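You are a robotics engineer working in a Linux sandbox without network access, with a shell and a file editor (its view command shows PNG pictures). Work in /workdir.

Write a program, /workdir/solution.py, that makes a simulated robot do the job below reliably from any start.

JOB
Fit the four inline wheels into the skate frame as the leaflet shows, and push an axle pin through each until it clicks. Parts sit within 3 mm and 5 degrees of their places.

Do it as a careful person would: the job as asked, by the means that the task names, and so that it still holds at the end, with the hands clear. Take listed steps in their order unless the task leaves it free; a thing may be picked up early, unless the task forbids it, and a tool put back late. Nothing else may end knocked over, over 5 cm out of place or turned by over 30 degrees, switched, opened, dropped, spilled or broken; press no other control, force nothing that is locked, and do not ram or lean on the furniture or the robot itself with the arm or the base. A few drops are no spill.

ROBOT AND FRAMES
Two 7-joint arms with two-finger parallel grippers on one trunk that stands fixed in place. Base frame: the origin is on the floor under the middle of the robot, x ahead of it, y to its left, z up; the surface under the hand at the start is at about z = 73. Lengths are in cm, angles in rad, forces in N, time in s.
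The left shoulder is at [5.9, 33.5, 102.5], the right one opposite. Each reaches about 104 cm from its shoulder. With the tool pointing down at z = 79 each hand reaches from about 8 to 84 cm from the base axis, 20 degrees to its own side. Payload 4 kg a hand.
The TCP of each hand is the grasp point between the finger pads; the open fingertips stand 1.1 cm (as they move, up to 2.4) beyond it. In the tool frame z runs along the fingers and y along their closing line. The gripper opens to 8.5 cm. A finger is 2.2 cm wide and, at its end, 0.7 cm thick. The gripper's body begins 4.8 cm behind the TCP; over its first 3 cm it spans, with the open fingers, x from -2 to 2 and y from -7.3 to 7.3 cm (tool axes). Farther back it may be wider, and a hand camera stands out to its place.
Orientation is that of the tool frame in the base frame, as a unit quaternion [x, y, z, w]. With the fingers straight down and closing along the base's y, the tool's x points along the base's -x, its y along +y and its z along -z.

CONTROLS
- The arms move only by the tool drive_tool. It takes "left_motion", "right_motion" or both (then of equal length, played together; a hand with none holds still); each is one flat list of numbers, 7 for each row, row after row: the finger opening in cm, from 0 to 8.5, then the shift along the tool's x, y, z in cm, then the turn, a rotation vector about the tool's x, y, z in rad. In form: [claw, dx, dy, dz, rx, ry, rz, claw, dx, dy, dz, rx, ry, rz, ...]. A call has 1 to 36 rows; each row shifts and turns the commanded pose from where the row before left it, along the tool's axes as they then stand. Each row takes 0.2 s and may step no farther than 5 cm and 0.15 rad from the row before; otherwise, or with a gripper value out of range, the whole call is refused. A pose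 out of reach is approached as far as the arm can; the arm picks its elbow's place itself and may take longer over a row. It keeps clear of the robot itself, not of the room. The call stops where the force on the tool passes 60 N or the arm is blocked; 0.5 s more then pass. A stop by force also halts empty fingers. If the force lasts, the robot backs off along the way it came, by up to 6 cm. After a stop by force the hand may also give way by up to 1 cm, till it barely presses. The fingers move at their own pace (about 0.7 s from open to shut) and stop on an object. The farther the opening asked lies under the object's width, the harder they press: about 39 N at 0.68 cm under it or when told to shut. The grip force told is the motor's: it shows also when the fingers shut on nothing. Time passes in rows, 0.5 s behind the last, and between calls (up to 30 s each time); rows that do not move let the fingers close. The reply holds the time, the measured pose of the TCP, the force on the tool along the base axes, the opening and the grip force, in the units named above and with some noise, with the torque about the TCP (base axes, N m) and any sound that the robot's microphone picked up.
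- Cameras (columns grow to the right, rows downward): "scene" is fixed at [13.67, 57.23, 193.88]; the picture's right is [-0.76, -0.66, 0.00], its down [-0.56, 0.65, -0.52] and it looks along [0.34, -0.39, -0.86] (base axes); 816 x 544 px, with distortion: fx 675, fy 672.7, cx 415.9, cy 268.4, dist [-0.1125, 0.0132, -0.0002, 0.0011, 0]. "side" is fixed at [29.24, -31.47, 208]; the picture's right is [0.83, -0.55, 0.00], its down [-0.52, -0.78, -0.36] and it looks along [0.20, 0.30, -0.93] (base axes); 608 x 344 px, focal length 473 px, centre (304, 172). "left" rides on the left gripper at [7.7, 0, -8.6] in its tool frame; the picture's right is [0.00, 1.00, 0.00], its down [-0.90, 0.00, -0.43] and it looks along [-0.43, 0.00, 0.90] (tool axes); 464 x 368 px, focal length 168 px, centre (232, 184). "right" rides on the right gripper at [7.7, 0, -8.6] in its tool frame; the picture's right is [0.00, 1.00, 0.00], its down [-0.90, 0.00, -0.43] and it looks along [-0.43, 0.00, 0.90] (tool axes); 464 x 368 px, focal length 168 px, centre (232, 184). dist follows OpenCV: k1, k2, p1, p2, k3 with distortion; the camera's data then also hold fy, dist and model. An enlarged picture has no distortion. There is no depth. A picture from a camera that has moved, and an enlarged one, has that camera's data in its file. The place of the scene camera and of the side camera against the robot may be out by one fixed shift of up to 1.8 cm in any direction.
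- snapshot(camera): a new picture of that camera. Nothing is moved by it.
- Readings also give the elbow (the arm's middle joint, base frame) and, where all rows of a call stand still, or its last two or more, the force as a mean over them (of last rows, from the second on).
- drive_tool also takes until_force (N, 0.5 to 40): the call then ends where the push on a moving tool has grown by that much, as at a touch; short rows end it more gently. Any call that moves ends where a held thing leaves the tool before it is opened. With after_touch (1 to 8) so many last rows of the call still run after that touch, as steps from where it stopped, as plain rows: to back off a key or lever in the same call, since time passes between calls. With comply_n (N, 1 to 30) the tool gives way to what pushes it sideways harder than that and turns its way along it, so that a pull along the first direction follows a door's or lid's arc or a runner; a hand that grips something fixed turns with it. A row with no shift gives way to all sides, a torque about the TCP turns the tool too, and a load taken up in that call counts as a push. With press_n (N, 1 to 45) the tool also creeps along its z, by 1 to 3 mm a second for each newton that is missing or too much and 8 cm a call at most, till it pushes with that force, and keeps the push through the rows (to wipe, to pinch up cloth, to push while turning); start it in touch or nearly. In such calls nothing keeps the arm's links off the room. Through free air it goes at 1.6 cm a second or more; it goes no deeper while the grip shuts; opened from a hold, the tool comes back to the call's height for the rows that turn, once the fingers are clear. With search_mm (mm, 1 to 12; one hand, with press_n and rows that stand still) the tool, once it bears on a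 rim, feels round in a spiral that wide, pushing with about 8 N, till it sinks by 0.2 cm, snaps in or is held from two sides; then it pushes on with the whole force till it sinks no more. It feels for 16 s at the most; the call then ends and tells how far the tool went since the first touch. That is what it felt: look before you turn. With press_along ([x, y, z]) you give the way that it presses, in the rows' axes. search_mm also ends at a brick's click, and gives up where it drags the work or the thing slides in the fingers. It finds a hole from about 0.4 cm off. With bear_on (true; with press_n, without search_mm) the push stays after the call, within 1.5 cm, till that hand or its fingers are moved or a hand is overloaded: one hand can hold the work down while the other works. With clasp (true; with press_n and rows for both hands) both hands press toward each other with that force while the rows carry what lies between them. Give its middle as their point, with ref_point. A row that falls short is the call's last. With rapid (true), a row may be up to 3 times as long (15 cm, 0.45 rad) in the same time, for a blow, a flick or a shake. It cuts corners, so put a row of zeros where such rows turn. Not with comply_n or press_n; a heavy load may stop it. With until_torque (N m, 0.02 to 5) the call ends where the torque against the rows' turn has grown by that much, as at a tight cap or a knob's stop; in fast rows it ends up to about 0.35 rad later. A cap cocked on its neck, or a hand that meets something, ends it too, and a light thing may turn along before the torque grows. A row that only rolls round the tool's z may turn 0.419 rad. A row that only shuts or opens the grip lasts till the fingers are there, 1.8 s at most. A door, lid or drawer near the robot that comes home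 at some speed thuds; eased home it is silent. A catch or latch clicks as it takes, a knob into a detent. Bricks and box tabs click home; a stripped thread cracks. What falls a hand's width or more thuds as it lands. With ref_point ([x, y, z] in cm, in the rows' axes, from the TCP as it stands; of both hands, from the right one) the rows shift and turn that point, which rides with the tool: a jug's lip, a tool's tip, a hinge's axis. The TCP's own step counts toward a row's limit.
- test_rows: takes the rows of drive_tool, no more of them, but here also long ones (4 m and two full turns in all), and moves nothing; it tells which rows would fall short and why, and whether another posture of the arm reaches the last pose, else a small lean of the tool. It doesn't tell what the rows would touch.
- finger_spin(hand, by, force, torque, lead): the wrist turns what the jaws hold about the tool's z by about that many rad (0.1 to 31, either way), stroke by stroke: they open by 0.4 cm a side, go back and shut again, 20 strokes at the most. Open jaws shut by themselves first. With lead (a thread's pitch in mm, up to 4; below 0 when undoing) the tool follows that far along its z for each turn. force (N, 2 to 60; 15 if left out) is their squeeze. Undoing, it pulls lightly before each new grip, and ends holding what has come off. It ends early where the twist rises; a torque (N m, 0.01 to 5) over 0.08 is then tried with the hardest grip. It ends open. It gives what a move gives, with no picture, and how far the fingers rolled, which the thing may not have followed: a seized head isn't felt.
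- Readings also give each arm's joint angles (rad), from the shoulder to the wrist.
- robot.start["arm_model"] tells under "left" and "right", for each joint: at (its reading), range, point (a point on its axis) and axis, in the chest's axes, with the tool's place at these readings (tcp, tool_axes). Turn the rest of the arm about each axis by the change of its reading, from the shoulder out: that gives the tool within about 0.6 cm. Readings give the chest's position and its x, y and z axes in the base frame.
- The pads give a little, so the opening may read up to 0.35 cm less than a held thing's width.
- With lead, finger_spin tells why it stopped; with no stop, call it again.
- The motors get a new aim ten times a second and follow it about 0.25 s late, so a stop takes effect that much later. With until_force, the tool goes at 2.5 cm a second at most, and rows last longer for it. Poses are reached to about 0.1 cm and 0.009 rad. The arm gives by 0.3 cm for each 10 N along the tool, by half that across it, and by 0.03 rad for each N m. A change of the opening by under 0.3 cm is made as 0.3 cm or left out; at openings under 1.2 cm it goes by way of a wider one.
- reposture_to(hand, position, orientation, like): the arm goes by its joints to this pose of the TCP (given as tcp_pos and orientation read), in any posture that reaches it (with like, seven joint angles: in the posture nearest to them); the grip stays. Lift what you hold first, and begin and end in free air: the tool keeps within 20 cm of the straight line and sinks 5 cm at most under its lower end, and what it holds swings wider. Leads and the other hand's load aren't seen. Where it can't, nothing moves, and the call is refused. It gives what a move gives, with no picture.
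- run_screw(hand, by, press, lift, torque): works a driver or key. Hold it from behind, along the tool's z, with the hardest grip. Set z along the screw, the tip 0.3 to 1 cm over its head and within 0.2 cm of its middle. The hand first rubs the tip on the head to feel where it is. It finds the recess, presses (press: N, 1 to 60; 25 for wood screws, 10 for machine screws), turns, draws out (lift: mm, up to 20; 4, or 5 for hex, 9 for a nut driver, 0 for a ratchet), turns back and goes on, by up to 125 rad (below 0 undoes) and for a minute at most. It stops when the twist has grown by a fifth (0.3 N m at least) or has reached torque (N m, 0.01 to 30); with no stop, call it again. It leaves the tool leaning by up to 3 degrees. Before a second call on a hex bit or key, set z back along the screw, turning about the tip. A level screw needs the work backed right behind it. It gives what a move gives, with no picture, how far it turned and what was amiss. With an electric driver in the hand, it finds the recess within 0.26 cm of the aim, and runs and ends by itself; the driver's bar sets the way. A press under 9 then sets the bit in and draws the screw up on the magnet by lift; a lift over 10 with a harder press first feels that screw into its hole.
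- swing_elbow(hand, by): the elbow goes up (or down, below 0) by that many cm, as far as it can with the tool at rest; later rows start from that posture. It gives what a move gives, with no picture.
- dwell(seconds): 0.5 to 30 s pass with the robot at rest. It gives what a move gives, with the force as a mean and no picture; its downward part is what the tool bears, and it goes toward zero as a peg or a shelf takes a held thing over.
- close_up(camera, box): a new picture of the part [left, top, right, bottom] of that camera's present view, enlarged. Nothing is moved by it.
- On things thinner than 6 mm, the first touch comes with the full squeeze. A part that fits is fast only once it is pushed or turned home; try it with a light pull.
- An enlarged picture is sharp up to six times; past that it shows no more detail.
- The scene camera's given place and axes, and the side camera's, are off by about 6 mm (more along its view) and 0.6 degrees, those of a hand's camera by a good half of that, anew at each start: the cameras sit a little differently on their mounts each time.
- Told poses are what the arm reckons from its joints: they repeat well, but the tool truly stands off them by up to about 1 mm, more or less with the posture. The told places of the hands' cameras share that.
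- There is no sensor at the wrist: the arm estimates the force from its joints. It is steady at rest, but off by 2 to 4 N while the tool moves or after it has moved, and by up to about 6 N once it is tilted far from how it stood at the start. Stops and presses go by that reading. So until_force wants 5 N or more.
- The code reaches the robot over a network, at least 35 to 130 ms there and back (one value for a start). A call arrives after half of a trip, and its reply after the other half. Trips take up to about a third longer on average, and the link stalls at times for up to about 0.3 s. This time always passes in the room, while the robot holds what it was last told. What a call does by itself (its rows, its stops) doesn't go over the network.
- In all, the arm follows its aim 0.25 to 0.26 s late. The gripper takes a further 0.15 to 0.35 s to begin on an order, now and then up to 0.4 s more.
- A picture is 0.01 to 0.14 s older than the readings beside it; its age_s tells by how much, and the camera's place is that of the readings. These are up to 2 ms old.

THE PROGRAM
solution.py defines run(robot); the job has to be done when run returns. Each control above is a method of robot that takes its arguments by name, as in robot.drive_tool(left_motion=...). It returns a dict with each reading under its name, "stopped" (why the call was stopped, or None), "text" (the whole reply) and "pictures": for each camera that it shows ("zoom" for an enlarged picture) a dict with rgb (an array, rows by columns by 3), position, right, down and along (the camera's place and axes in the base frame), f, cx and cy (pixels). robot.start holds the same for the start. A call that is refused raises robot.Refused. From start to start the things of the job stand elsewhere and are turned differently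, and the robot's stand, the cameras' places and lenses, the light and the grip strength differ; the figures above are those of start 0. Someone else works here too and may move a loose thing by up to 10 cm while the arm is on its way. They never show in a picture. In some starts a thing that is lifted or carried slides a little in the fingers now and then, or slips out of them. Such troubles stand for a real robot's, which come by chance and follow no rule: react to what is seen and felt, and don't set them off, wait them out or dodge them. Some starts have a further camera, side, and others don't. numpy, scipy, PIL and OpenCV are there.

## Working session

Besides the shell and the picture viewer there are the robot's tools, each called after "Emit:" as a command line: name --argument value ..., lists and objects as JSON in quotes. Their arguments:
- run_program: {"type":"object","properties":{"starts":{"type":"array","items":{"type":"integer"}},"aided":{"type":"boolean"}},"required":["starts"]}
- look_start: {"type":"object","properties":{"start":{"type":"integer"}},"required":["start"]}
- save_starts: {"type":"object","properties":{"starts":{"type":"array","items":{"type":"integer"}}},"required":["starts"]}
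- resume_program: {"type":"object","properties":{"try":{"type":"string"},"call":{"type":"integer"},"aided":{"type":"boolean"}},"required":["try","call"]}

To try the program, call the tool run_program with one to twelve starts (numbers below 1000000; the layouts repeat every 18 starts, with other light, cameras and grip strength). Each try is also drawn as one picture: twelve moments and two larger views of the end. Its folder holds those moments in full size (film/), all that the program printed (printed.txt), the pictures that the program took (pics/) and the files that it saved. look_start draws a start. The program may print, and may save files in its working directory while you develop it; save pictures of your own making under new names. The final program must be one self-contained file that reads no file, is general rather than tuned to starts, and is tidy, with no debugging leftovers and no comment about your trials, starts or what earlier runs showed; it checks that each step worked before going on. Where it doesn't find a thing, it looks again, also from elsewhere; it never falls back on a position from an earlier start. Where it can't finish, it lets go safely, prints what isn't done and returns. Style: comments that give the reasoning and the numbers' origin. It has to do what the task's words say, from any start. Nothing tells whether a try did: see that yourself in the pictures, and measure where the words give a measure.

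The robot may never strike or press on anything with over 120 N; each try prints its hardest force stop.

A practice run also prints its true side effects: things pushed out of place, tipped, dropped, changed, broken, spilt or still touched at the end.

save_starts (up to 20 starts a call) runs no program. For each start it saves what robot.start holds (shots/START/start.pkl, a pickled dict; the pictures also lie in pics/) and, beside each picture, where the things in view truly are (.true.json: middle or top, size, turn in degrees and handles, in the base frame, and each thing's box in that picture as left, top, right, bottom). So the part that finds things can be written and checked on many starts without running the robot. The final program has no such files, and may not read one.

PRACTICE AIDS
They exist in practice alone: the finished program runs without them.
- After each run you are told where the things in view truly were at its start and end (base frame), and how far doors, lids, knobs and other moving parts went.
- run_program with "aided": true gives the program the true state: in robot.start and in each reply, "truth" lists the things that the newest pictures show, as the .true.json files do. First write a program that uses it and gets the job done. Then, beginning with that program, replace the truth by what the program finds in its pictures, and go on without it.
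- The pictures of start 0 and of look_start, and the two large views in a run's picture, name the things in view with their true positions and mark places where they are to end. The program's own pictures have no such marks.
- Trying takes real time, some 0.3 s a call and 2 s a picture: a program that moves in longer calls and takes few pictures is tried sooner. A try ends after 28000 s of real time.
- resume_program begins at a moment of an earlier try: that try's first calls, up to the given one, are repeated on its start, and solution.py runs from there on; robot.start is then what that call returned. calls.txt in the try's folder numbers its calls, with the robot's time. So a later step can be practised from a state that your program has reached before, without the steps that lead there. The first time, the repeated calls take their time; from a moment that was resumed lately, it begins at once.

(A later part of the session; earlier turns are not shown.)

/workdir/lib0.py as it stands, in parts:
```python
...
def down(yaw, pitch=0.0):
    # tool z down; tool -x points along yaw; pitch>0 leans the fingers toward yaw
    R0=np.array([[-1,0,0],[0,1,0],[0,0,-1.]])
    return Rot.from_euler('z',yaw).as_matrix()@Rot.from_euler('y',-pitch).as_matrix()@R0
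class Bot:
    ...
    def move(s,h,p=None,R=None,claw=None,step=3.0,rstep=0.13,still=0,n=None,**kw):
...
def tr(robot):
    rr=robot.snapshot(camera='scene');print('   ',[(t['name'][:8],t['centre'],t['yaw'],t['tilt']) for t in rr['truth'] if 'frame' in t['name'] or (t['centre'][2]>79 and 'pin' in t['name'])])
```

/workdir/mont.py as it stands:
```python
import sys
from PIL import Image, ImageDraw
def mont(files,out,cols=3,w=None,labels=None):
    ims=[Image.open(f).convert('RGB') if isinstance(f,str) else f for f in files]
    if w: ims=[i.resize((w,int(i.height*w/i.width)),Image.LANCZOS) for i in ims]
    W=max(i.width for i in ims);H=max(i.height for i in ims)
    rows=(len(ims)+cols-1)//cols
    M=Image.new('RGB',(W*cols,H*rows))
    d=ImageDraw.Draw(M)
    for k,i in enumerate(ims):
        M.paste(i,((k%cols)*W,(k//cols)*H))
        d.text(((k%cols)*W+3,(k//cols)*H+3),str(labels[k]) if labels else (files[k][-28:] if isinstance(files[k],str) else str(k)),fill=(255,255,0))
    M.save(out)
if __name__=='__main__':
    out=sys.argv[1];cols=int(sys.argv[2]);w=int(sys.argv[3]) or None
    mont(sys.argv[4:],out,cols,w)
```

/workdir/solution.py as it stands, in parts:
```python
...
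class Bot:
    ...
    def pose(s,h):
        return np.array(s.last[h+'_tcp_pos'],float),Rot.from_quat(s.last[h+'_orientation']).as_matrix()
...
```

View /workdir/v/a.png

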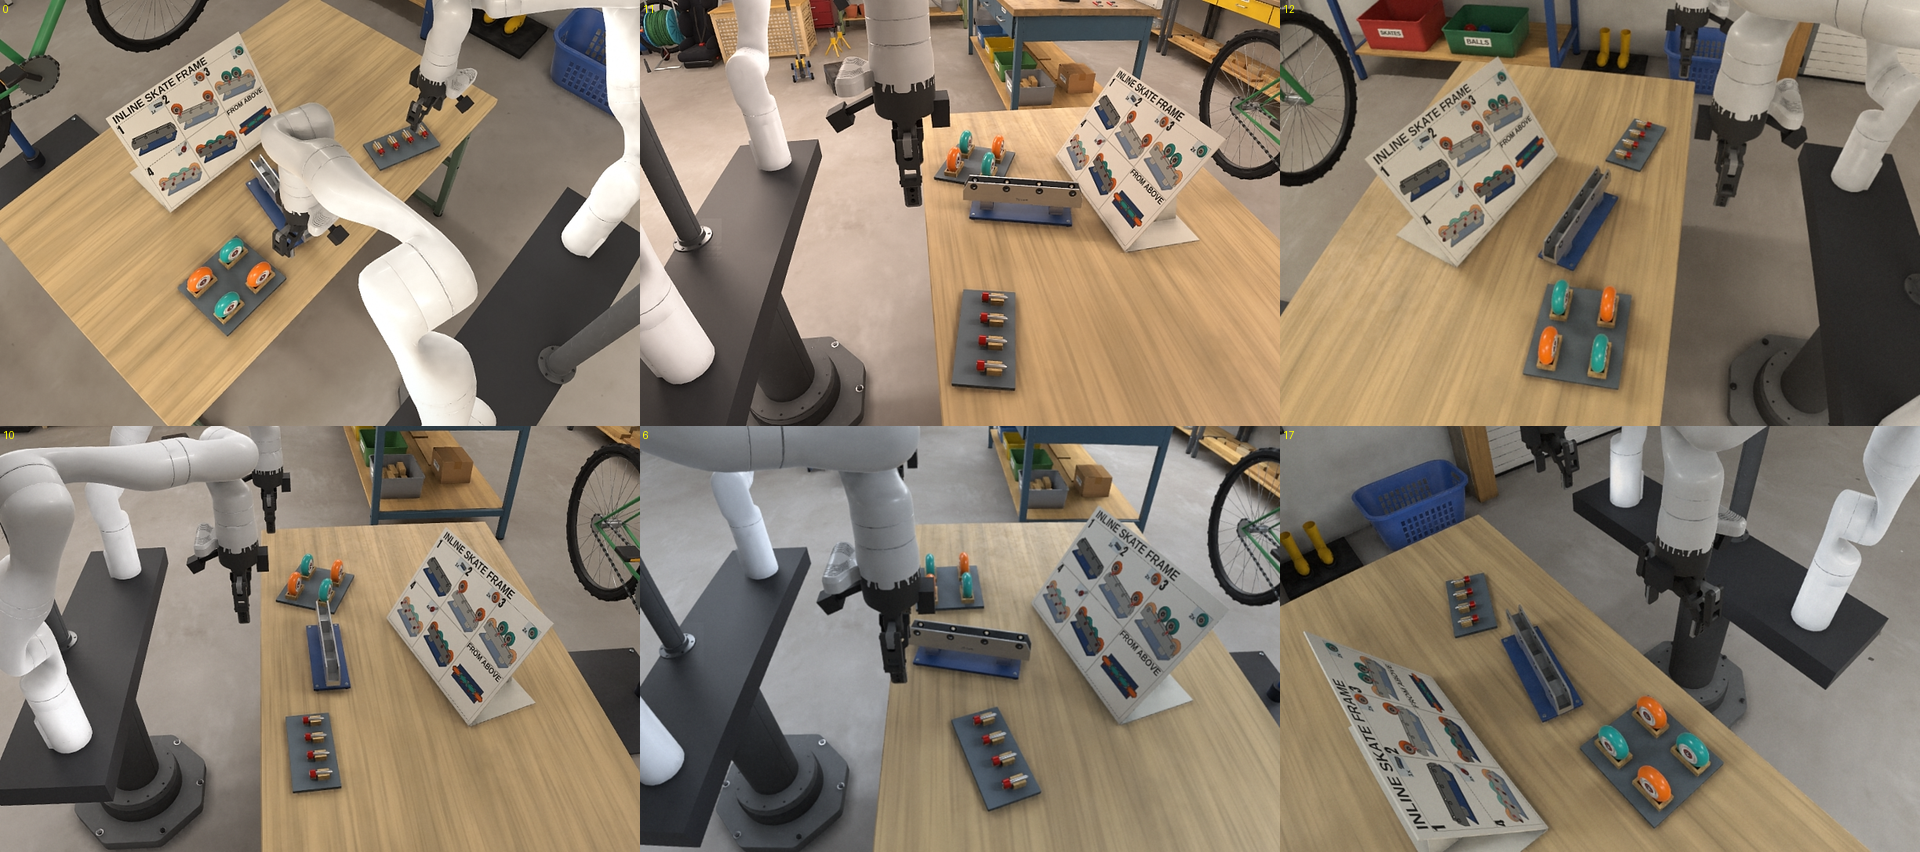

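```bash
cd /workdir && cat > lf.py <<'EOF'
import pickle,numpy as np,cv2,json
from PIL import Image,ImageDraw
from mont import mont
def sproj(p,X):
    R=np.array([p['right'],p['down'],p['along']]).T;d=(X-p['position'])@R;x=d[...,0]/d[...,2];y=d[...,1]/d[...,2]
    if 'dist' in p:
        k1,k2,p1,p2,k3=p['dist'];r=x*x+y*y;g=1+k1*r+k2*r*r+k3*r**3
        x,y=x*g+2*p1*x*y+p2*(r+2*x*x),y*g+p1*(r+2*y*y)+2*p2*x*y
    return np.stack([p['cx']+p['f']*x,p['cy']+p.get('fy',p['f'])*y],-1)
if __name__=='__main__':
    st=pickle.load(open('shots/13/start.pkl','rb'));ims=[]
    for c in('scene','side'):
        p=st['pictures'][c];I=Image.fromarray(p['rgb']);k=1000/I.width;I=I.resize((1000,int(I.height*k)));d=ImageDraw.Draw(I)
        y=np.radians(-100);a=np.array([np.cos(y),np.sin(y),0]);n=np.array([-a[1],a[0],0])
        for j,z,col in((-9.65,73,'red'),(9.65,73,'blue'),(9.65,99.5,'green'),(3.75,99.5,'yellow')):
            uv=sproj(p,np.array([[89.1,4.5,z]+a*i+n*j for i in(-21,21)]))*k;d.line(list(uv.ravel()),fill=col)
        ims.append(I)
    mont(ims,'v/a.png',2)
EOF
python3 lf.py
```

```text
(no output)
```

View /workdir/v/a.png

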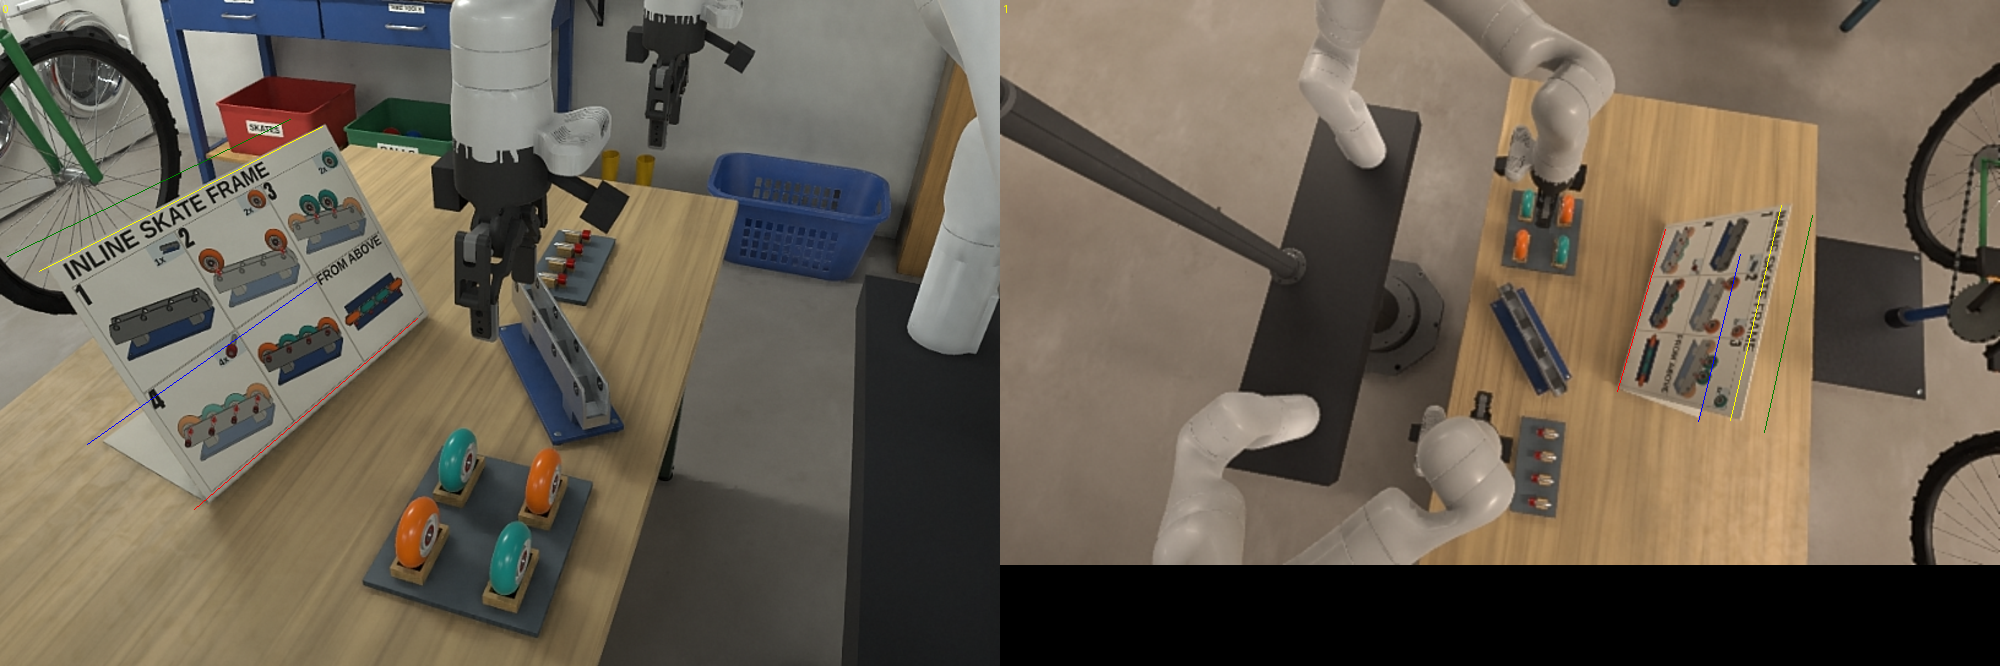

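```bash
cd /workdir && cat > lf2.py <<'EOF'
from lf import *
import glob
from scipy.optimize import minimize
from scipy.ndimage import map_coordinates
def sheet(x,u,s):
    yaw=x[...,2:3];n=np.stack([np.cos(yaw),np.sin(yaw),0*yaw],-1);a=np.stack([-np.sin(yaw),np.cos(yaw),0*yaw],-1)
    o=np.stack([x[...,0:1],x[...,1:2],73+0*yaw],-1)
    return o+a*u[:,None]+n*(np.where(s>0,s*.48,s))[:,None]+np.array([0,0,1.])*np.where(s>0,s*.877,0)[:,None]
k=np.linspace(-1,1,15)
ui=np.r_[k*20,k*0+20,k*0-20];si=np.r_[k*0+1,15+k*14,15+k*14]
uo=np.r_[k*20,k*0+23,k*0-23];so=np.r_[k*0-1.5,8+k*7,8+k*7]
ims=[];res={}
for s in range(18):
    st=pickle.load(open(f'shots/{s}/start.pkl','rb'))
    W={}
    for c in('scene','side'):
        a=st['pictures'][c]['rgb'].astype(np.float32)+1;w=a[...,2]/a[...,0]
        H,Wd=w.shape;pp=sproj(st['pictures'][c],np.array([[x,y,73.] for x in range(60,80,2) for y in range(-30,30,3)])).astype(int);pp=pp[(pp[:,0]>=0)&(pp[:,0]<Wd)&(pp[:,1]>=0)&(pp[:,1]<H)]
        wood=np.percentile(w[pp[:,1],pp[:,0]],30);br=np.median(a[pp[:,1],pp[:,0],1])
        W[c]=cv2.GaussianBlur(((w>wood*1.25)&(a[...,1]>br*.7)).astype(np.float32),(0,0),1.5)
    def sc(x):
        t=0
        for c in W:
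            p=st['pictures'][c]
            for u,ss,sg in((ui,si,1),(uo,so,-1)):
                uv=sproj(p,sheet(x,u,ss));t=t+sg*map_coordinates(W[c],[uv[...,1],uv[...,0]],order=1,cval=.5).mean(-1)
        return t
    X=np.array(np.meshgrid(np.arange(70,105,1.),np.arange(-25,25,1.5),np.radians(np.arange(-30,31,3)),indexing='ij')).reshape(3,-1).T
    v=sc(X);x=X[v.argmax()];r=minimize(lambda x:-sc(x*[1,1,.03]),x/[1,1,.03],method='Nelder-Mead');x=r.x*[1,1,.03]
    T={}
    for f in sorted(glob.glob(f'shots/{s}/pics/*.true.json')):
        for t in json.load(open(f))['things']: T[t['name']]=t
    fr=T['skate frame'];y=np.radians(fr['yaw']);a=np.array([np.cos(y),np.sin(y)]);n=np.array([a[1],-a[0]]);N=np.array([np.cos(x[2]),np.sin(x[2])])
    gap=min((x[:2]-(fr['centre'][:2]+a*i+n*j))@N for i in(-13.8,13.8) for j in(-4.5,4.5))
    print(s,np.round(x[:2],1),round(np.degrees(x[2])),round(-r.fun,2),'frame',fr['centre'][:2],fr['yaw'],'label dir',np.round(n,2),'gap',round(gap,1))
    res[s]=x
    p=st['pictures']['scene'];I=Image.fromarray(p['rgb']);d=ImageDraw.Draw(I)
    uv=sproj(p,sheet(x,np.array([-21,21,21,-21,-21.]),np.array([0,0,30.2,30.2,0])));d.line(list(uv.ravel()),fill='red',width=2);ims.append(I)
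mont(ims,'v/a.png',6,330);pickle.dump(res,open('v/leaf.pkl','wb'))
EOF
python3 lf2.py
```

```text
0 [91.7  9.3] -3 1.61 frame [71.1, 9.9] 165.0 label dir [0.26 0.97] gap 6.2
1 [84.8 -1.2] 17 1.24 frame [53.9, 4.2] -41.0 label dir [-0.66 -0.75] gap 16.8
2 [92.6  2.4] -10 1.76 frame [59.0, 3.7] 78.0 label dir [ 0.98 -0.21] gap 28.3
3 [85.4  9.7] 4 1.53 frame [57.3, 4.4] 136.0 label dir [0.69 0.72] gap 15.9
4 [80.3  1.9] -3 1.73 frame [55.6, 6.7] -170.0 label dir [-0.17  0.98] gap 10.4
5 [86.1 13.1] -7 1.51 frame [58.0, 15.9] 170.0 label dir [0.17 0.98] gap 14.3
6 [90.7 -5.7] 17 1.27 frame [66.1, -5.8] -14.0 label dir [-0.24 -0.97] gap 9.4
7 [84.5 -1. ] -7 1.26 frame [61.3, 8.7] -21.0 label dir [-0.36 -0.93] gap 9.8
8 [ 83.3 -16.3] 3 1.44 frame [58.0, -12.4] -161.0 label dir [-0.33  0.95] gap 10.6
9 [82.2 10.7] -13 1.32 frame [61.5, 9.7] 87.0 label dir [ 1.   -0.05] gap 13.0
10 [ 91.1 -15.7] 17 1.21 frame [65.7, -10.3] 91.0 label dir [1.   0.02] gap 14.4
11 [91.3  6.6] 5 1.56 frame [71.5, 2.0] -14.0 label dir [-0.24 -0.97] gap 5.6
12 [89.9 -8.5] -18 1.7 frame [72.0, -5.5] 75.0 label dir [ 0.97 -0.26] gap 12.8
13 [78.8  6. ] -10 1.51 frame [54.5, -7.3] -52.0 label dir [-0.79 -0.62] gap 8.4
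14 [83.9  0.2] -17 0.98 frame [50.0, 9.7] -109.0 label dir [-0.95  0.33] gap 30.3
15 [88.3  4.3] -18 1.34 frame [63.0, 16.0] -176.0 label dir [-0.07  1.  ] gap 13.3
16 [81.1 20.3] -3 1.39 frame [62.4, 16.4] -127.0 label dir [-0.8  0.6] gap 7.0
17 [81.3 11.3] 0 1.61 frame [63.6, 3.8] 78.0 label dir [ 0.98 -0.21] gap 10.4
```

View /workdir/v/a.png

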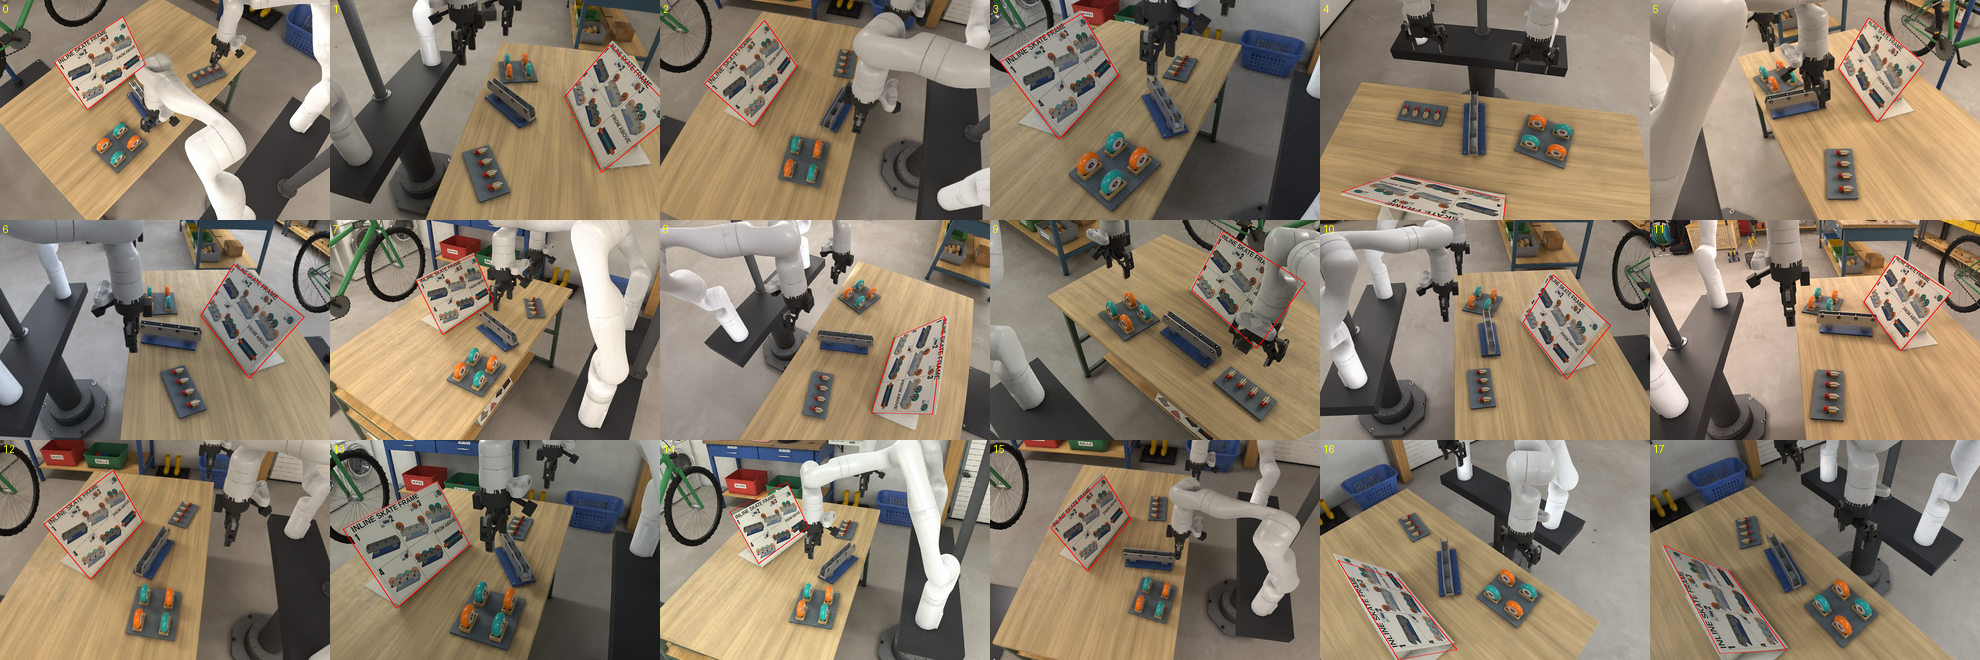

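```bash
cd /workdir && cat > reach.py <<'EOF'
import numpy as np,json,glob
from scipy.spatial.transform import Rotation as Rot
SH={'L':np.array([5.9,33.5,102.5]),'R':np.array([5.9,-33.5,102.5])}
def truth(s):
    T={}
    for f in sorted(glob.glob(f'shots/{s}/pics/*.true.json')):
        for t in json.load(open(f))['things']: T[(t['name'],tuple(t['centre']))]=t
    return list(T.values())
def v(y): return np.array([np.cos(y),np.sin(y),0])
Z=np.array([0,0,1.])
def need(h,c,a,L,lim=71.5,mx=50):
    for d in range(0,mx+1,5):
        for s in(1,-1):
            t=np.radians(d*s);w=c+L*(np.cos(t)*Z-np.sin(t)*a)
            if np.linalg.norm(w-SH[h])<lim: return '%3d'%d
    return '  x'
if __name__=='__main__':
  for s in range(18):
    T=truth(s);fr=[t for t in T if t['name']=='skate frame'][0];a=v(np.radians(fr['yaw']));n=np.array([a[1],-a[0],0])
    H=[np.r_[fr['centre'][:2],80.6]+a*7.5*(k-1.5) for k in range(4)]
    W=[t for t in T if 'inline' in t['name']];P=[t for t in T if t['name']=='axle pin']
    out=f'{s:2d} '
    for h in'LR':
        out+=f'|{h} wh'+''.join(need(h,np.array(w['centre']),v(np.radians(w['yaw'])),35.2) for w in W).ljust(12)+' sl'+''.join(need(h,c,a,35.2) for c in H)
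        out+=' pin'+''.join(need(h,np.array(p['centre'])-1.9*v(np.radians(p['yaw']+90)),v(np.radians(p['yaw']+90)),32.4) for p in P).ljust(12)
        out+=' roll'+''.join(need(h,c+7*n,a,32.4) for c in H)+' pit'+''.join(need(h,c+7*n,n,32.4) for c in H)
    print(out)
EOF
python3 reach.py
```

```text
 0 |L wh  0  0  0  0 sl 20  5  0  0 pin 15 20 25 30 roll 20  5  0  0 pit  x  x  0  0|R wh  x 50  x 30 sl 45 30 20  5 pin  0  0  0  0 roll  x  x 40 25 pit  x 40 25 15
 1 |L wh  0  0  0  0 sl  0  0  0  0 pin  0  x  x  x roll  0  0  0  0 pit  0  0  0  0|R wh  x 30 50 15 sl  0  0  0  0 pin  0  0  0  0 roll  0  0  0  0 pit  0  0  0  0
 2 |L wh  0  0  0  0 sl  0  0  0  0 pin 15 30 50  x roll  5  0  0  0 pit  5  0  0  0|R wh  x  x  x 35 sl  0  0  0 10 pin  0  0  0  0 roll  0  0  5 20 pit  0  0  5 25
 3 |L wh  0  0  0  0 sl  0  0  0  0 pin 20 30  x  x roll  5  0  0  0 pit 10  0  0  0|R wh 45 35 25 15 sl  0  0  0  0 pin  0  0  0  0 roll 20 10  0  0 pit  5  5  0  0
 4 |L wh  0  0  0  0 sl  0  0  0  0 pin  0  0  0 10 roll  0  0  0  0 pit  0  0  0  0|R wh 45 35 25 20 sl 10  0  0  0 pin  0  0  0  0 roll 15  5  0  0 pit 30  5  0  0
 5 |L wh  0  0  0  0 sl  0  0  0  0 pin  5 10 10 15 roll  0  0  0  0 pit  0  0  0  0|R wh  x 45  x 25 sl 25 15  0  0 pin  0  0  0  0 roll 50 35 20 10 pit 35 20 10  5
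 6 |L wh  0  0  0  0 sl  0  0 10 25 pin  x  x  x  x roll  0  5 15 30 pit  0  5  x  x|R wh 45 20 30  5 sl  0  0  0 10 pin  0  0  0  0 roll  0  0  0  5 pit  0  0  0  5
 7 |L wh  0  0  0  0 sl  0  0  0  5 pin  0  x  x  x roll  0  0  0  5 pit  0  0  0  x|R wh  x 35 35 15 sl  0  0  5 20 pin  0  0  0  0 roll  0  0  0  5 pit  0  0  0  5
 8 |L wh  0  0  0  0 sl 20  5  0  0 pin  x  x  x  x roll  0  0  0  0 pit  0  0  0  0|R wh 15 10  0  0 sl  0  0  0  0 pin  0  0  0  0 roll  0  0  0  0 pit  0  0  0  0
 9 |L wh  0  0  0  0 sl  0  0  0  0 pin  0  0 10 20 roll  5  0  0  0 pit  5  0  0  0|R wh 50 35 30 20 sl  0  0 10 20 pin  0  0  0  0 roll  0 10 25 40 pit  0 10 20 35
10 |L wh  0  0  0  0 sl 30 20  5  0 pin  x  x  x  x roll  x 45 30 15 pit 45 30 15 10|R wh 30 25 15  5 sl  0  0  0  0 pin  0  0  0  0 roll  0  0 10 20 pit  0  0  5 10
11 |L wh  0  0  0  0 sl  0  0 15 25 pin 20 25 40  x roll  0  5 15 30 pit  0  5  x  x|R wh 35 30 15 10 sl  0  5 20 30 pin  0  0  0  0 roll  0  0 10 20 pit  0  0 10 35
12 |L wh  0  0  0  0 sl  x  x  x  x pin 35 50  x  x roll  x  x  x  x pit 35 30 25 20|R wh  x 30 40 10 sl  0  0 15 25 pin  0  0  0  0 roll  5 20 30 45 pit  5 10 25 40
13 |L wh  0  0  0  0 sl  0  0  0 10 pin 35  x  x  x roll  0  0  0 10 pit  0  0  0  x|R wh 20  5  5  0 sl  0  0  0  0 pin  0  0  0  0 roll  0  0  0  0 pit  0  0  0  0
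14 |L wh  0  0  0  0 sl  0  0  0  0 pin  0 10 25 45 roll  0  0  0  0 pit  0  0  0  0|R wh  x 35 35 20 sl  5  0  0  0 pin  0  0  0  0 roll  0  0  0  0 pit  0  0  0  0
15 |L wh  0  0  0  0 sl  5  0  0  0 pin 15 25 45  x roll  0  0  0  0 pit  0  0  0  0|R wh 50 40 30 20 sl 30 20  5  0 pin  0  0  0  0 roll 50 30 20  5 pit  x 45 20  5
16 |L wh  0  0  0  0 sl  0  0  0  0 pin  0  0  5 15 roll  0  0  0  0 pit  0  0  0  0|R wh  x 50 50 30 sl 30 15  5  0 pin  0  0  0  0 roll 30 15  0  0 pit  x  x  0  0
17 |L wh  0  0  0  0 sl  0  0  0  0 pin 15 20 25 30 roll 30 15  5  0 pit 10  5  5  0|R wh  x 40 40 20 sl  0  0  5 15 pin  0  0  0  0 roll  0  5 15 30 pit  0  5 15 35
```

```bash
cd /workdir && cat lib0.py > solution.py && cat >> solution.py <<'EOF'
def run(robot):
    b=Bot(robot)
    fr=[t for t in robot.start['truth'] if 'frame' in t['name']][0]
    c=np.array(fr['centre']);y=np.radians(fr['yaw'])
    b.move('left',[35,50,102],down(-.6))
    R=down(y-np.pi) if 0 else down(y,np.radians(8))
    z=R[:,2]
    g=np.array([c[0],c[1],81.0])
    R1=down(y-np.pi,np.radians(-8))
    b.move('right',g+[-5,-5,15],down(-.8),claw=6)
    b.move('right',g+[0,0,10],R1,claw=6)
    b.move('right',g,R1,step=1.5)
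    b.move('right',claw=0,still=5)
    r=robot.dwell(seconds=1);print(r['right_contact_force'],r['right_wrist_torque'])
    b.move('right',g+[0,0,1.5],R1,step=.3,still=4)
    r=robot.dwell(seconds=1);print(r['right_contact_force'],r['right_wrist_torque']);tr(robot)
    R2=down(y-np.pi+.9,np.radians(-8))
    b.move('right',g+[-7,0,1.5],R2,step=.6,rstep=.05,still=2);tr(robot)
    b.move('right',g+[-7,0,0],R2,step=.3,still=4);tr(robot)
    b.move('right',claw=6,still=4)
    b.move('right',g+[-7,0,12],R2);tr(robot)
EOF
```

```text
(no output)
```

Emit:
run_program --starts '[12]' --aided true

```text
start 12: the program ran to its end; ended at 36 s after 19 calls; force stops 0; side effects: none; picture: runs/013_start12/film.png
truly, at the start (base frame, cm): skate frame middle [72.0, -5.5, 77.4], turned 75.0 degrees; orange inline wheel middle [70.7, 26.7, 77.4], turned -88.0 degrees; teal inline wheel middle [61.1, 26.4, 77.4], turned -88.0 degrees; teal inline wheel middle [71.0, 16.3, 77.4], turned -88.0 degrees; orange inline wheel middle [61.4, 16.0, 77.4], turned -88.0 degrees; axle pin middle [65.9, -30.6, 75.3], turned -105.0 degrees; axle pin middle [64.7, -35.3, 75.3], turned -105.0 degrees; axle pin middle [63.5, -39.9, 75.3], turned -105.0 degrees; axle pin middle [62.3, -44.6, 75.3], turned -105.0 degrees; axle pin board middle [63.0, -37.3, 74.2], turned -105.0 degrees; skate wheel board middle [66.0, 21.3, 74.1], turned -88.0 degrees
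truly, at the end (base frame, cm): skate frame middle [72.0, -5.5, 77.4], turned 75.0 degrees; orange inline wheel middle [70.7, 26.7, 77.4], turned -88.0 degrees; teal inline wheel middle [61.1, 26.4, 77.4], turned -88.0 degrees; teal inline wheel middle [71.0, 16.3, 77.4], turned -88.0 degrees; orange inline wheel middle [61.4, 16.0, 77.4], turned -88.0 degrees; axle pin middle [65.9, -30.6, 75.3], turned -105.0 degrees; axle pin middle [64.7, -35.3, 75.3], turned -105.0 degrees; axle pin middle [63.5, -39.9, 75.3], turned -105.0 degrees; axle pin middle [62.3, -44.6, 75.3], turned -105.0 degrees; axle pin board middle [63.0, -37.3, 74.2], turned -105.0 degrees; skate wheel board middle [66.0, 21.3, 74.1], turned -88.0 degrees; skate leaflet middle [99.1, -11.8, 86.3], turned -108.0 degrees
 the arm can: row 17 (row 17: joint 6, 7 at its end (1 is at the shoulder); short by 0.4 cm and 0.017 rad)'] ['right hand out of reach, approached as far as the arm can', "right joints allow a turn about the tool's z of"]
   EXTRA ['right hand out of reach, approached as far as the arm can: row 2 (row 2: joint 6, 7 at its end (1 is at the shoulder); short by 0.4 cm and 0.017 rad)'] ['right hand out of reach, approached as far as the arm can', "right joints allow a turn about the tool's z of"]
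right t 26.8 to [72.  -5.5 82.5] err [-16.42 -11.05  10.47] rot [-0.136  -0.0512  1.3215] F [0.4, 0.3, -1.7] open 0.0 31.0 stop None []
[0.4, 0.3, -1.7] [0.04, -0.03, -0.09]
    [('skate fr', [72.0, -5.5, 77.4], 75.0, 0)]
   EXTRA ['right hand out of reach, approached as far as the arm can: row 1 (row 1: joint 6, 7 at its end (1 is at the shoulder); short by 0.5 cm and 0.017 rad)'] ['right hand out of reach, approached as far as the arm can', "right joints allow a turn about the tool's z of"]
right t 29.5 to [65.  -5.5 82.5] err [ -9.42 -11.06  10.36] rot [-0.0936 -0.0986  0.4249] F [0.2, 0.1, -1.7] open 0.0 30.7 stop None []
    [('skate fr', [72.0, -5.5, 77.4], 75.0, 0)]
   EXTRA ['right hand out of reach, approached as far as the arm can: row 2 (row 2: joint 6, 7 at its end (1 is at the shoulder); short by 0.5 cm and 0.017 rad)'] ['right hand out of reach, approached as far as the arm can', "right joints allow a turn about the tool's z of"]
   EXTRA ['right hand out of reach, approached as far as the arm can: row 2 (row 2: joint 6, 7 at its end (1 is at the shoulder); short by 0.4 cm and 0.017 rad)'] ['right hand out of reach, approached as far as the arm can', "right joints allow a turn about the tool's z of"]
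right t 31.8 to [65.  -5.5 81. ] err [ -9.61 -10.6   11.51] rot [-0.0959 -0.0909  0.4337] F [0.0, -0.2, -0.9] open 0.0 30.8 stop None []
    [('skate fr', [72.0, -5.5, 77.4], 75.0, 0)]
right t 34.4 to [ 55.39 -16.1   92.51] err [0.01 0.   0.01] rot [0. 0. 0.] F [0.0, -0.1, -0.8] open 5.99 0.0 stop None []
   EXTRA ['right hand out of reach, approached as far as the arm can: row 1 (row 1: joint 6, 7 at its end (1 is at the shoulder); short by 2.8 cm and 0.087 rad)'] ['right hand out of reach, approached as far as the arm can', "right joints allow a turn about the tool's z of"]
right t 35.3 to [65.  -5.5 93. ] err [ -9.6  -10.6   -0.48] rot [-0.0959 -0.0909  0.4337] F [0.0, -0.1, -0.8] open 5.99 0.0 stop None []
    [('skate fr', [72.0, -5.5, 77.4], 75.0, 0)]
```

```bash
cd /workdir && head -12 runs/013_start12/printed.txt | cut -c1-330; python3 - <<'EOF'
import pickle,numpy as np
for s in range(18):
    st=pickle.load(open(f'shots/{s}/start.pkl','rb'))
    o=[]
    for h,sg in(('left',1),('right',-1)):
        S=np.array([5.9,33.5*sg,102.5]);W=np.array(st[h+'_tcp_pos'])+[0,0,30.95];E=np.array(st[h+'_elbow'])
        u=(W-S)/np.linalg.norm(W-S);up=np.array([0,0,1.])-u*u[2];up/=np.linalg.norm(up);sd=np.cross(up,u)
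        f=W-E
        o.append((h,round(np.degrees(np.arctan2((E-S)@sd,(E-S)@up))),st[h+'_joint angles'][6],round(-np.arctan2(f[1],f[0])%(2*np.pi),3),round(np.linalg.norm(E-S),1),round(np.linalg.norm(f),1)))
    print(s,o)
print(st['arm_model']['left']['axis'][6],st['arm_model']['right']['axis'][6])
EOF
grep -h "fall short" -r runs/*/printed.txt | cut -c1-400 | head -5
```

```text
left t 5.1 to [ 35.  50. 102.] err [ 0.01 -0.14  0.07] rot [ 0.0019 -0.0006  0.0052] F [1.1, 0.0, -0.3] open 8.53 0.1 stop None []
   EXTRA ['right hand out of reach, approached as far as the arm can: row 7 (row 7: joint 6, 7 at its end (1 is at the shoulder); short by 1.7 cm and 0.052 rad)'] ['right hand out of reach, approached as far as the arm can', "right joints allow a turn about the tool's z of"]
right t 7.8 to [ 67.  -10.5  96. ] err [ -5.98 -11.06   1.74] rot [0.     0.     0.3401] F [-0.5, -0.3, -0.4] open 6.05 0.0 stop None []
   EXTRA ['right hand out of reach, approached as far as the arm can: row 1 (row 1: joint 6, 7 at its end (1 is at the shoulder); short by 1.9 cm and 0.122 rad)'] ['right hand out of reach, approached as far as the arm can', "right joints allow a turn about the tool's z of"]
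right t 8.7 to [72.  -5.5 91. ] err [-10.98 -16.08   6.78] rot [-0.1365 -0.064   1.3702] F [-0.4, -0.2, -0.4] open 6.05 0.1 stop None []
   EXTRA ['right hand out of reach, approached as far as the arm can: row 1 (row 1: joint 6, 7 at its end (1 is at the shoulder); short by 1.4 cm and 0.07 rad)'] ['right hand out of reach, approached as far as the arm can', "right joints allow a turn about the tool's z of"]
right t 9.5 to [72.  -5.5 81. ] err [-10.98 -16.07  16.68] rot [-0.1366 -0.0632  1.36  ] F [-0.2, -0.1, -0.8] open 6.05 0.0 stop None []
right t 12.2 to [ 61.02 -21.57  97.68] err [0.   0.01 0.  ] rot [0. 0. 0.] F [-0.1, -0.1, -0.8] open 0.0 30.8 stop None []
[-0.1, -0.2, -0.8] [0.08, 0.0, -0.07]
   EXTRA ['right hand out of reach, approached as far as the arm can: row 17 (row 17: joint 6, 7 at its end (1 is at the shoulder); short by 0.4 cm and 0.017 rad)'] ['right hand out of reach, approached as far as the arm can', "right joints allow a turn about the tool's z of"]
   EXTRA ['right hand out of reach, approached as far as the arm can: row 2 (row 2: joint 6, 7 at its end (1 is at the shoulder); short by 0.4 cm and 0.017 rad)'] ['right hand out of reach, approached as far as the arm can', "right joints allow a turn about the tool's z of"]
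right t 26.8 to [72.  -5.5 82.5] err [-16.42 -11.05  10.47] rot [-0.136  -0.0512  1.3215] F [0.4, 0.3, -1.7] open 0.0 31.0 stop None []
0 [('left', 12, 2.765, np.float64(0.396), np.float64(42.1), np.float64(31.4)), ('right', -28, 2.48, np.float64(5.6), np.float64(42.1), np.float64(31.4))]
1 [('left', 26, 2.557, np.float64(0.605), np.float64(42.0), np.float64(31.5)), ('right', -17, 2.456, np.float64(5.576), np.float64(42.1), np.float64(31.5))]
2 [('left', 13, 2.759, np.float64(0.404), np.float64(42.1), np.float64(31.5)), ('right', -15, 2.47, np.float64(5.59), np.float64(42.2), np.float64(31.5))]
3 [('left', 23, 2.665, np.float64(0.499), np.float64(42.1), np.float64(31.5)), ('right', -16, 2.48, np.float64(5.6), np.float64(42.1), np.float64(31.4))]
4 [('left', 18, 2.724, np.float64(0.437), np.float64(42.0), np.float64(31.4)), ('right', -9, 2.499, np.float64(5.615), np.float64(42.2), np.float64(31.6))]
5 [('left', 23, 2.712, np.float64(0.447), np.float64(42.0), np.float64(31.5)), ('right', -22, 2.473, np.float64(5.594), np.float64(42.2), np.float64(31.5))]
6 [('left', 19, 2.608, np.float64(0.555), np.float64(42.1), np.float64(31.4)), ('right', -40, 2.604, np.float64(5.728), np.float64(42.0), np.float64(31.5))]
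7 [('left', 19, 2.81, np.float64(0.351), np.float64(42.1), np.float64(31.4)), ('right', -25, 2.449, np.float64(5.569), np.float64(42.1), np.float64(31.5))]
8 [('left', 14, 2.368, np.float64(0.796), np.float64(42.2), np.float64(31.5)), ('right', -45, 2.447, np.float64(5.572), np.float64(41.9), np.float64(31.5))]
9 [('left', 37, 2.709, np.float64(0.449), np.float64(41.9), np.float64(31.5)), ('right', -24, 2.491, np.float64(5.613), np.float64(42.1), np.float64(31.4))]
10 [('left', 21, 2.478, np.float64(0.68), np.float64(42.1), np.float64(31.5)), ('right', -39, 2.454, np.float64(5.578), np.float64(42.0), np.float64(31.4))]
11 [('left', 14, 2.545, np.float64(0.618), np.float64(42.1), np.float64(31.5)), ('right', -47, 2.367, np.float64(5.492), np.float64(41.9), np.float64(31.5))]
12 [('left', 11, 2.457, np.float64(0.705), np.float64(42.2), np.float64(31.4)), ('right', 31, -2.634, np.float64(0.487), np.float64(42.3), np.float64(31.5))]
13 [('left', 15, 2.609, np.float64(0.549), np.float64(42.1), np.float64(31.4)), ('right', -50, 2.32, np.float64(5.446), np.float64(42.0), np.float64(31.5))]
14 [('left', -36, -2.688, np.float64(5.849), np.float64(42.3), np.float64(31.5)), ('right', -18, 2.449, np.float64(5.57), np.float64(42.0), np.float64(31.5))]
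15 [('left', 32, 2.534, np.float64(0.624), np.float64(42.0), np.float64(31.4)), ('right', -12, 2.464, np.float64(5.587), np.float64(42.1), np.float64(31.4))]
16 [('left', -34, -2.454, np.float64(5.617), np.float64(42.2), np.float64(31.6)), ('right', -1, 2.379, np.float64(5.499), np.float64(42.2), np.float64(31.5))]
17 [('left', 21, 2.728, np.float64(0.433), np.float64(42.0), np.float64(31.4)), ('right', -16, 2.471, np.float64(5.59), np.float64(42.1), np.float64(31.4))]
[-0.001, 0.0005, -1.0] [0.0007, 0.0003, 1.0]
{'stopped': None, 'text': 'right hand would fall short: row 8, 9, 10, 11, 12, 13 (row 8: joint 4 at its end (1 is at the shoulder); short by 0.8 cm and 0.052 rad; no clear posture reaches the last pose from here; it does with the tool turned by [0.349, -0.384, 0.0] rad about the base axes)', 'right hand would fall short': 'row 8, 9, 10, 11, 12, 13 (row 8: joint 4 at its end (1 is at the shoulder);
{'stopped': None, 'text': 'right hand would fall short: row 8, 9, 10, 11, 12, 13 (row 8: joint 4 at its end (1 is at the shoulder); short by 0.8 cm and 0.052 rad; no clear posture reaches the last pose from here; it does with the tool turned by [0.349, -0.384, 0.0] rad about the base axes)', 'right hand would fall short': 'row 8, 9, 10, 11, 12, 13 (row 8: joint 4 at its end (1 is at the shoulder);
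```

```bash
cd /workdir && mkdir -p src && cat > src/motion.py <<'EOF'
import itertools
import numpy as np
from scipy.spatial.transform import Rotation as Rot
UP = np.array([0.0, 0.0, 1.0])
FINGERS_DOWN = np.diag([-1.0, 1.0, -1.0])
UPPER_ARM, FOREARM, WRIST_TO_TCP = 42.1, 31.4, 30.95

class Trouble(Exception):
    pass

def unit(v):
    return v / np.linalg.norm(v)

def heading(yaw):
    return np.array([np.cos(yaw), np.sin(yaw), 0.0])

def turn(rotvec):
    return Rot.from_rotvec(rotvec).as_matrix()

def wrap(a):
    return (a + np.pi) % (2 * np.pi) - np.pi

class Pose:
    def __init__(self, p, R):
        self.p, self.R = np.array(p, float), R
    def world(self, x):
        return self.p + np.asarray(x) @ self.R.T
    def local(self, x):
        return (np.asarray(x) - self.p) @ self.R
    def shifted(self, d):
        return Pose(self.p + d, self.R)
    def lean_and_yaw(self):
        axis = np.cross(-UP, self.R[:, 2])
        lean = axis / np.sinc(np.arccos(np.clip(-self.R[2, 2], -1, 1)) / np.pi)
        front = turn(-lean) @ -self.R[:, 0]
        return lean, np.arctan2(front[1], front[0])

def tool_axes(yaw, pitch=0.0, roll=0.0):
    return Rot.from_euler("ZXY", [yaw, roll, -pitch]).as_matrix() @ FINGERS_DOWN

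def between(a, b, spin, step, step_turn):
    (lean_a, yaw), (lean_b, _) = a.lean_and_yaw(), b.lean_and_yaw()
    n = int(max(np.linalg.norm(b.p - a.p) / step, (abs(spin) + np.linalg.norm(lean_b - lean_a)) / step_turn)) + 1
    return [Pose(a.p + s * (b.p - a.p), turn(lean_a + s * (lean_b - lean_a)) @ tool_axes(yaw + s * spin))
            for s in np.arange(1, n + 1) / n]

class Arm:
    def __init__(self, robot, name):
        self.robot, self.name = robot, name
        model = robot.start["arm_model"][name]
        self.shoulder = np.add(robot.start["chest position"], model["point"][1])
        self.sense = np.sign(np.dot(model["axis"][6], np.array(model["tool_axes"])[:, 2]))
        self.read(robot.start)
        self.aim, self.claw = self.pose, 8.5

    def read(self, reply):
        get = lambda key: reply[f"{self.name}_{key}"]
        self.pose = Pose(get("tcp_pos"), Rot.from_quat(get("orientation")).as_matrix())
        self.opening, self.force = get("opening"), np.array(get("contact_force"))
        self.twist = np.pi - self.sense * get("joint angles")[6]
        return reply

    def posture(self, pose):
        wrist = pose.world([0, 0, -WRIST_TO_TCP]) - self.shoulder
        span = np.linalg.norm(wrist)
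        line = wrist / span
        along = min((span ** 2 + UPPER_ARM ** 2 - FOREARM ** 2) / (2 * span), UPPER_ARM)
        elbow = along * line + np.sqrt(UPPER_ARM ** 2 - along ** 2) * unit(UP - line * line[2])
        x, y, z = unit(wrist - elbow) @ pose.R
        return span, np.arccos(z), np.arctan2(-y, -x) % (2 * np.pi)

    def rows(self, poses, claws=None):
        flat, a = [], self.aim
        for k, b in enumerate(poses):
            flat += [self.claw if claws is None else claws[k], *a.local(b.p), *Rot.from_matrix(a.R.T @ b.R).as_rotvec()]
            a = b
        return {f"{self.name}_motion": [float(v) for v in flat]}

    def windings(self, goals):
        now = self.twist + wrap(self.posture(self.aim)[2] - self.twist)
        ways = [(0.0, now, [])]
        for a, b in zip([self.aim, *goals], goals):
            short = wrap(b.lean_and_yaw()[1] - a.lean_and_yaw()[1])
            change = short + wrap(self.posture(b)[2] - self.posture(a)[2] - short)
            extras = (0,) if np.linalg.norm((b.p - a.p)[:2]) < 3 and abs(short) < 0.1 else (-2 * np.pi, 0, 2 * np.pi)
            ways = [(cost + abs(short + k) + 20 * max(0, abs(t + change + k - np.pi) - 2.9), t + change + k, spins + [short + k])
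                    for cost, t, spins in ways for k in extras if abs(t + change + k - np.pi) < 3.9]
        return [spins for _, _, spins in sorted(ways)]

    def path(self, goals, spins, step, step_turn):
        return [p for a, b, spin in zip([self.aim, *goals], goals, spins) for p in between(a, b, spin, step, step_turn)]

    def plan(self, goals):
        for spins in self.windings(goals)[:3]:
            reply = self.robot.test_rows(**self.rows(self.path(goals, spins, 15, 0.5)))
            if f"{self.name} hand would fall short" not in reply:
                return spins
            print('   test', np.round(spins,2), reply['text'][:250])
        return None

    def drive(self, poses, claws=None, **options):
        for k in range(0, len(poses), 36):
            reply = self.read(self.robot.drive_tool(**self.rows(poses[k:k + 36], claws), **options))
            self.aim = poses[k:k + 36][-1]
            if reply["stopped"] or np.linalg.norm(self.pose.p - self.aim.p) > 0.6:
                self.aim = self.pose
                break
        return reply

    def go(self, *goals, step=3.0, step_turn=0.13, still=0, **options):
        spins = self.plan(goals)
        if spins is None:
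            raise Trouble("out of reach")
        path = self.path(goals, spins, step, step_turn)
        r = self.drive(path + path[-1:] * still, **options)
        print(self.name, 't', r['t'], np.round(goals[-1].p,2), 'spins', np.round(spins,2), 'err', np.round(self.pose.p-goals[-1].p,2), np.round(Rot.from_matrix(self.pose.R@goals[-1].R.T).as_rotvec(),3), 'twist', round(self.twist,2), np.round(self.posture(self.pose),2), 'F', self.force, 'open', self.opening, r['stopped'])
        return r
EOF
cat src/motion.py > solution.py && cat >> solution.py <<'EOF'
def tr(robot):
    rr=robot.snapshot(camera='scene');print('   ',[(t['name'][:8],t['centre'],t['yaw'],t['tilt']) for t in rr['truth'] if 'frame' in t['name'] or (t['centre'][2]>79 and 'pin' in t['name'])])
def run(robot):
    Lf,Rt=Arm(robot,'left'),Arm(robot,'right')
    print(Lf.sense,Rt.sense,Lf.twist,Lf.posture(Lf.pose),Rt.twist,Rt.posture(Rt.pose))
    fr=[t for t in robot.start['truth'] if 'frame' in t['name']][0]
    c=np.array(fr['centre']);y=np.radians(fr['yaw'])
    Lf.go(Pose([35,50,102],tool_axes(1.2)))
    g=np.array([c[0],c[1],81.0])
    R1=tool_axes(y-np.pi,np.radians(-8))
    Rt.claw=6
    Rt.go(Pose(g+[0,0,10],R1))
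    Rt.go(Pose(g,R1),step=1.5)
    Rt.claw=0;Rt.go(Pose(g,R1),still=5)
    r=robot.dwell(seconds=1);print(r['right_contact_force'],r['right_wrist_torque'])
    Rt.go(Pose(g+[0,0,1.5],R1),step=.3,still=4)
    r=robot.dwell(seconds=1);print(r['right_contact_force'],r['right_wrist_torque']);tr(robot)
    R2=tool_axes(y-np.pi+.7,np.radians(-8))
    Rt.go(Pose(g+[-7,0,1.5],R2),step=.6,step_turn=.05,still=2);tr(robot)
    Rt.go(Pose(g+[-7,0,0],R2),step=.3,still=4);tr(robot)
    Rt.claw=6;Rt.go(Rt.aim,still=4)
    Rt.go(Pose(g+[-7,0,12],R2));tr(robot)
EOF
```

```text
(no output)
```

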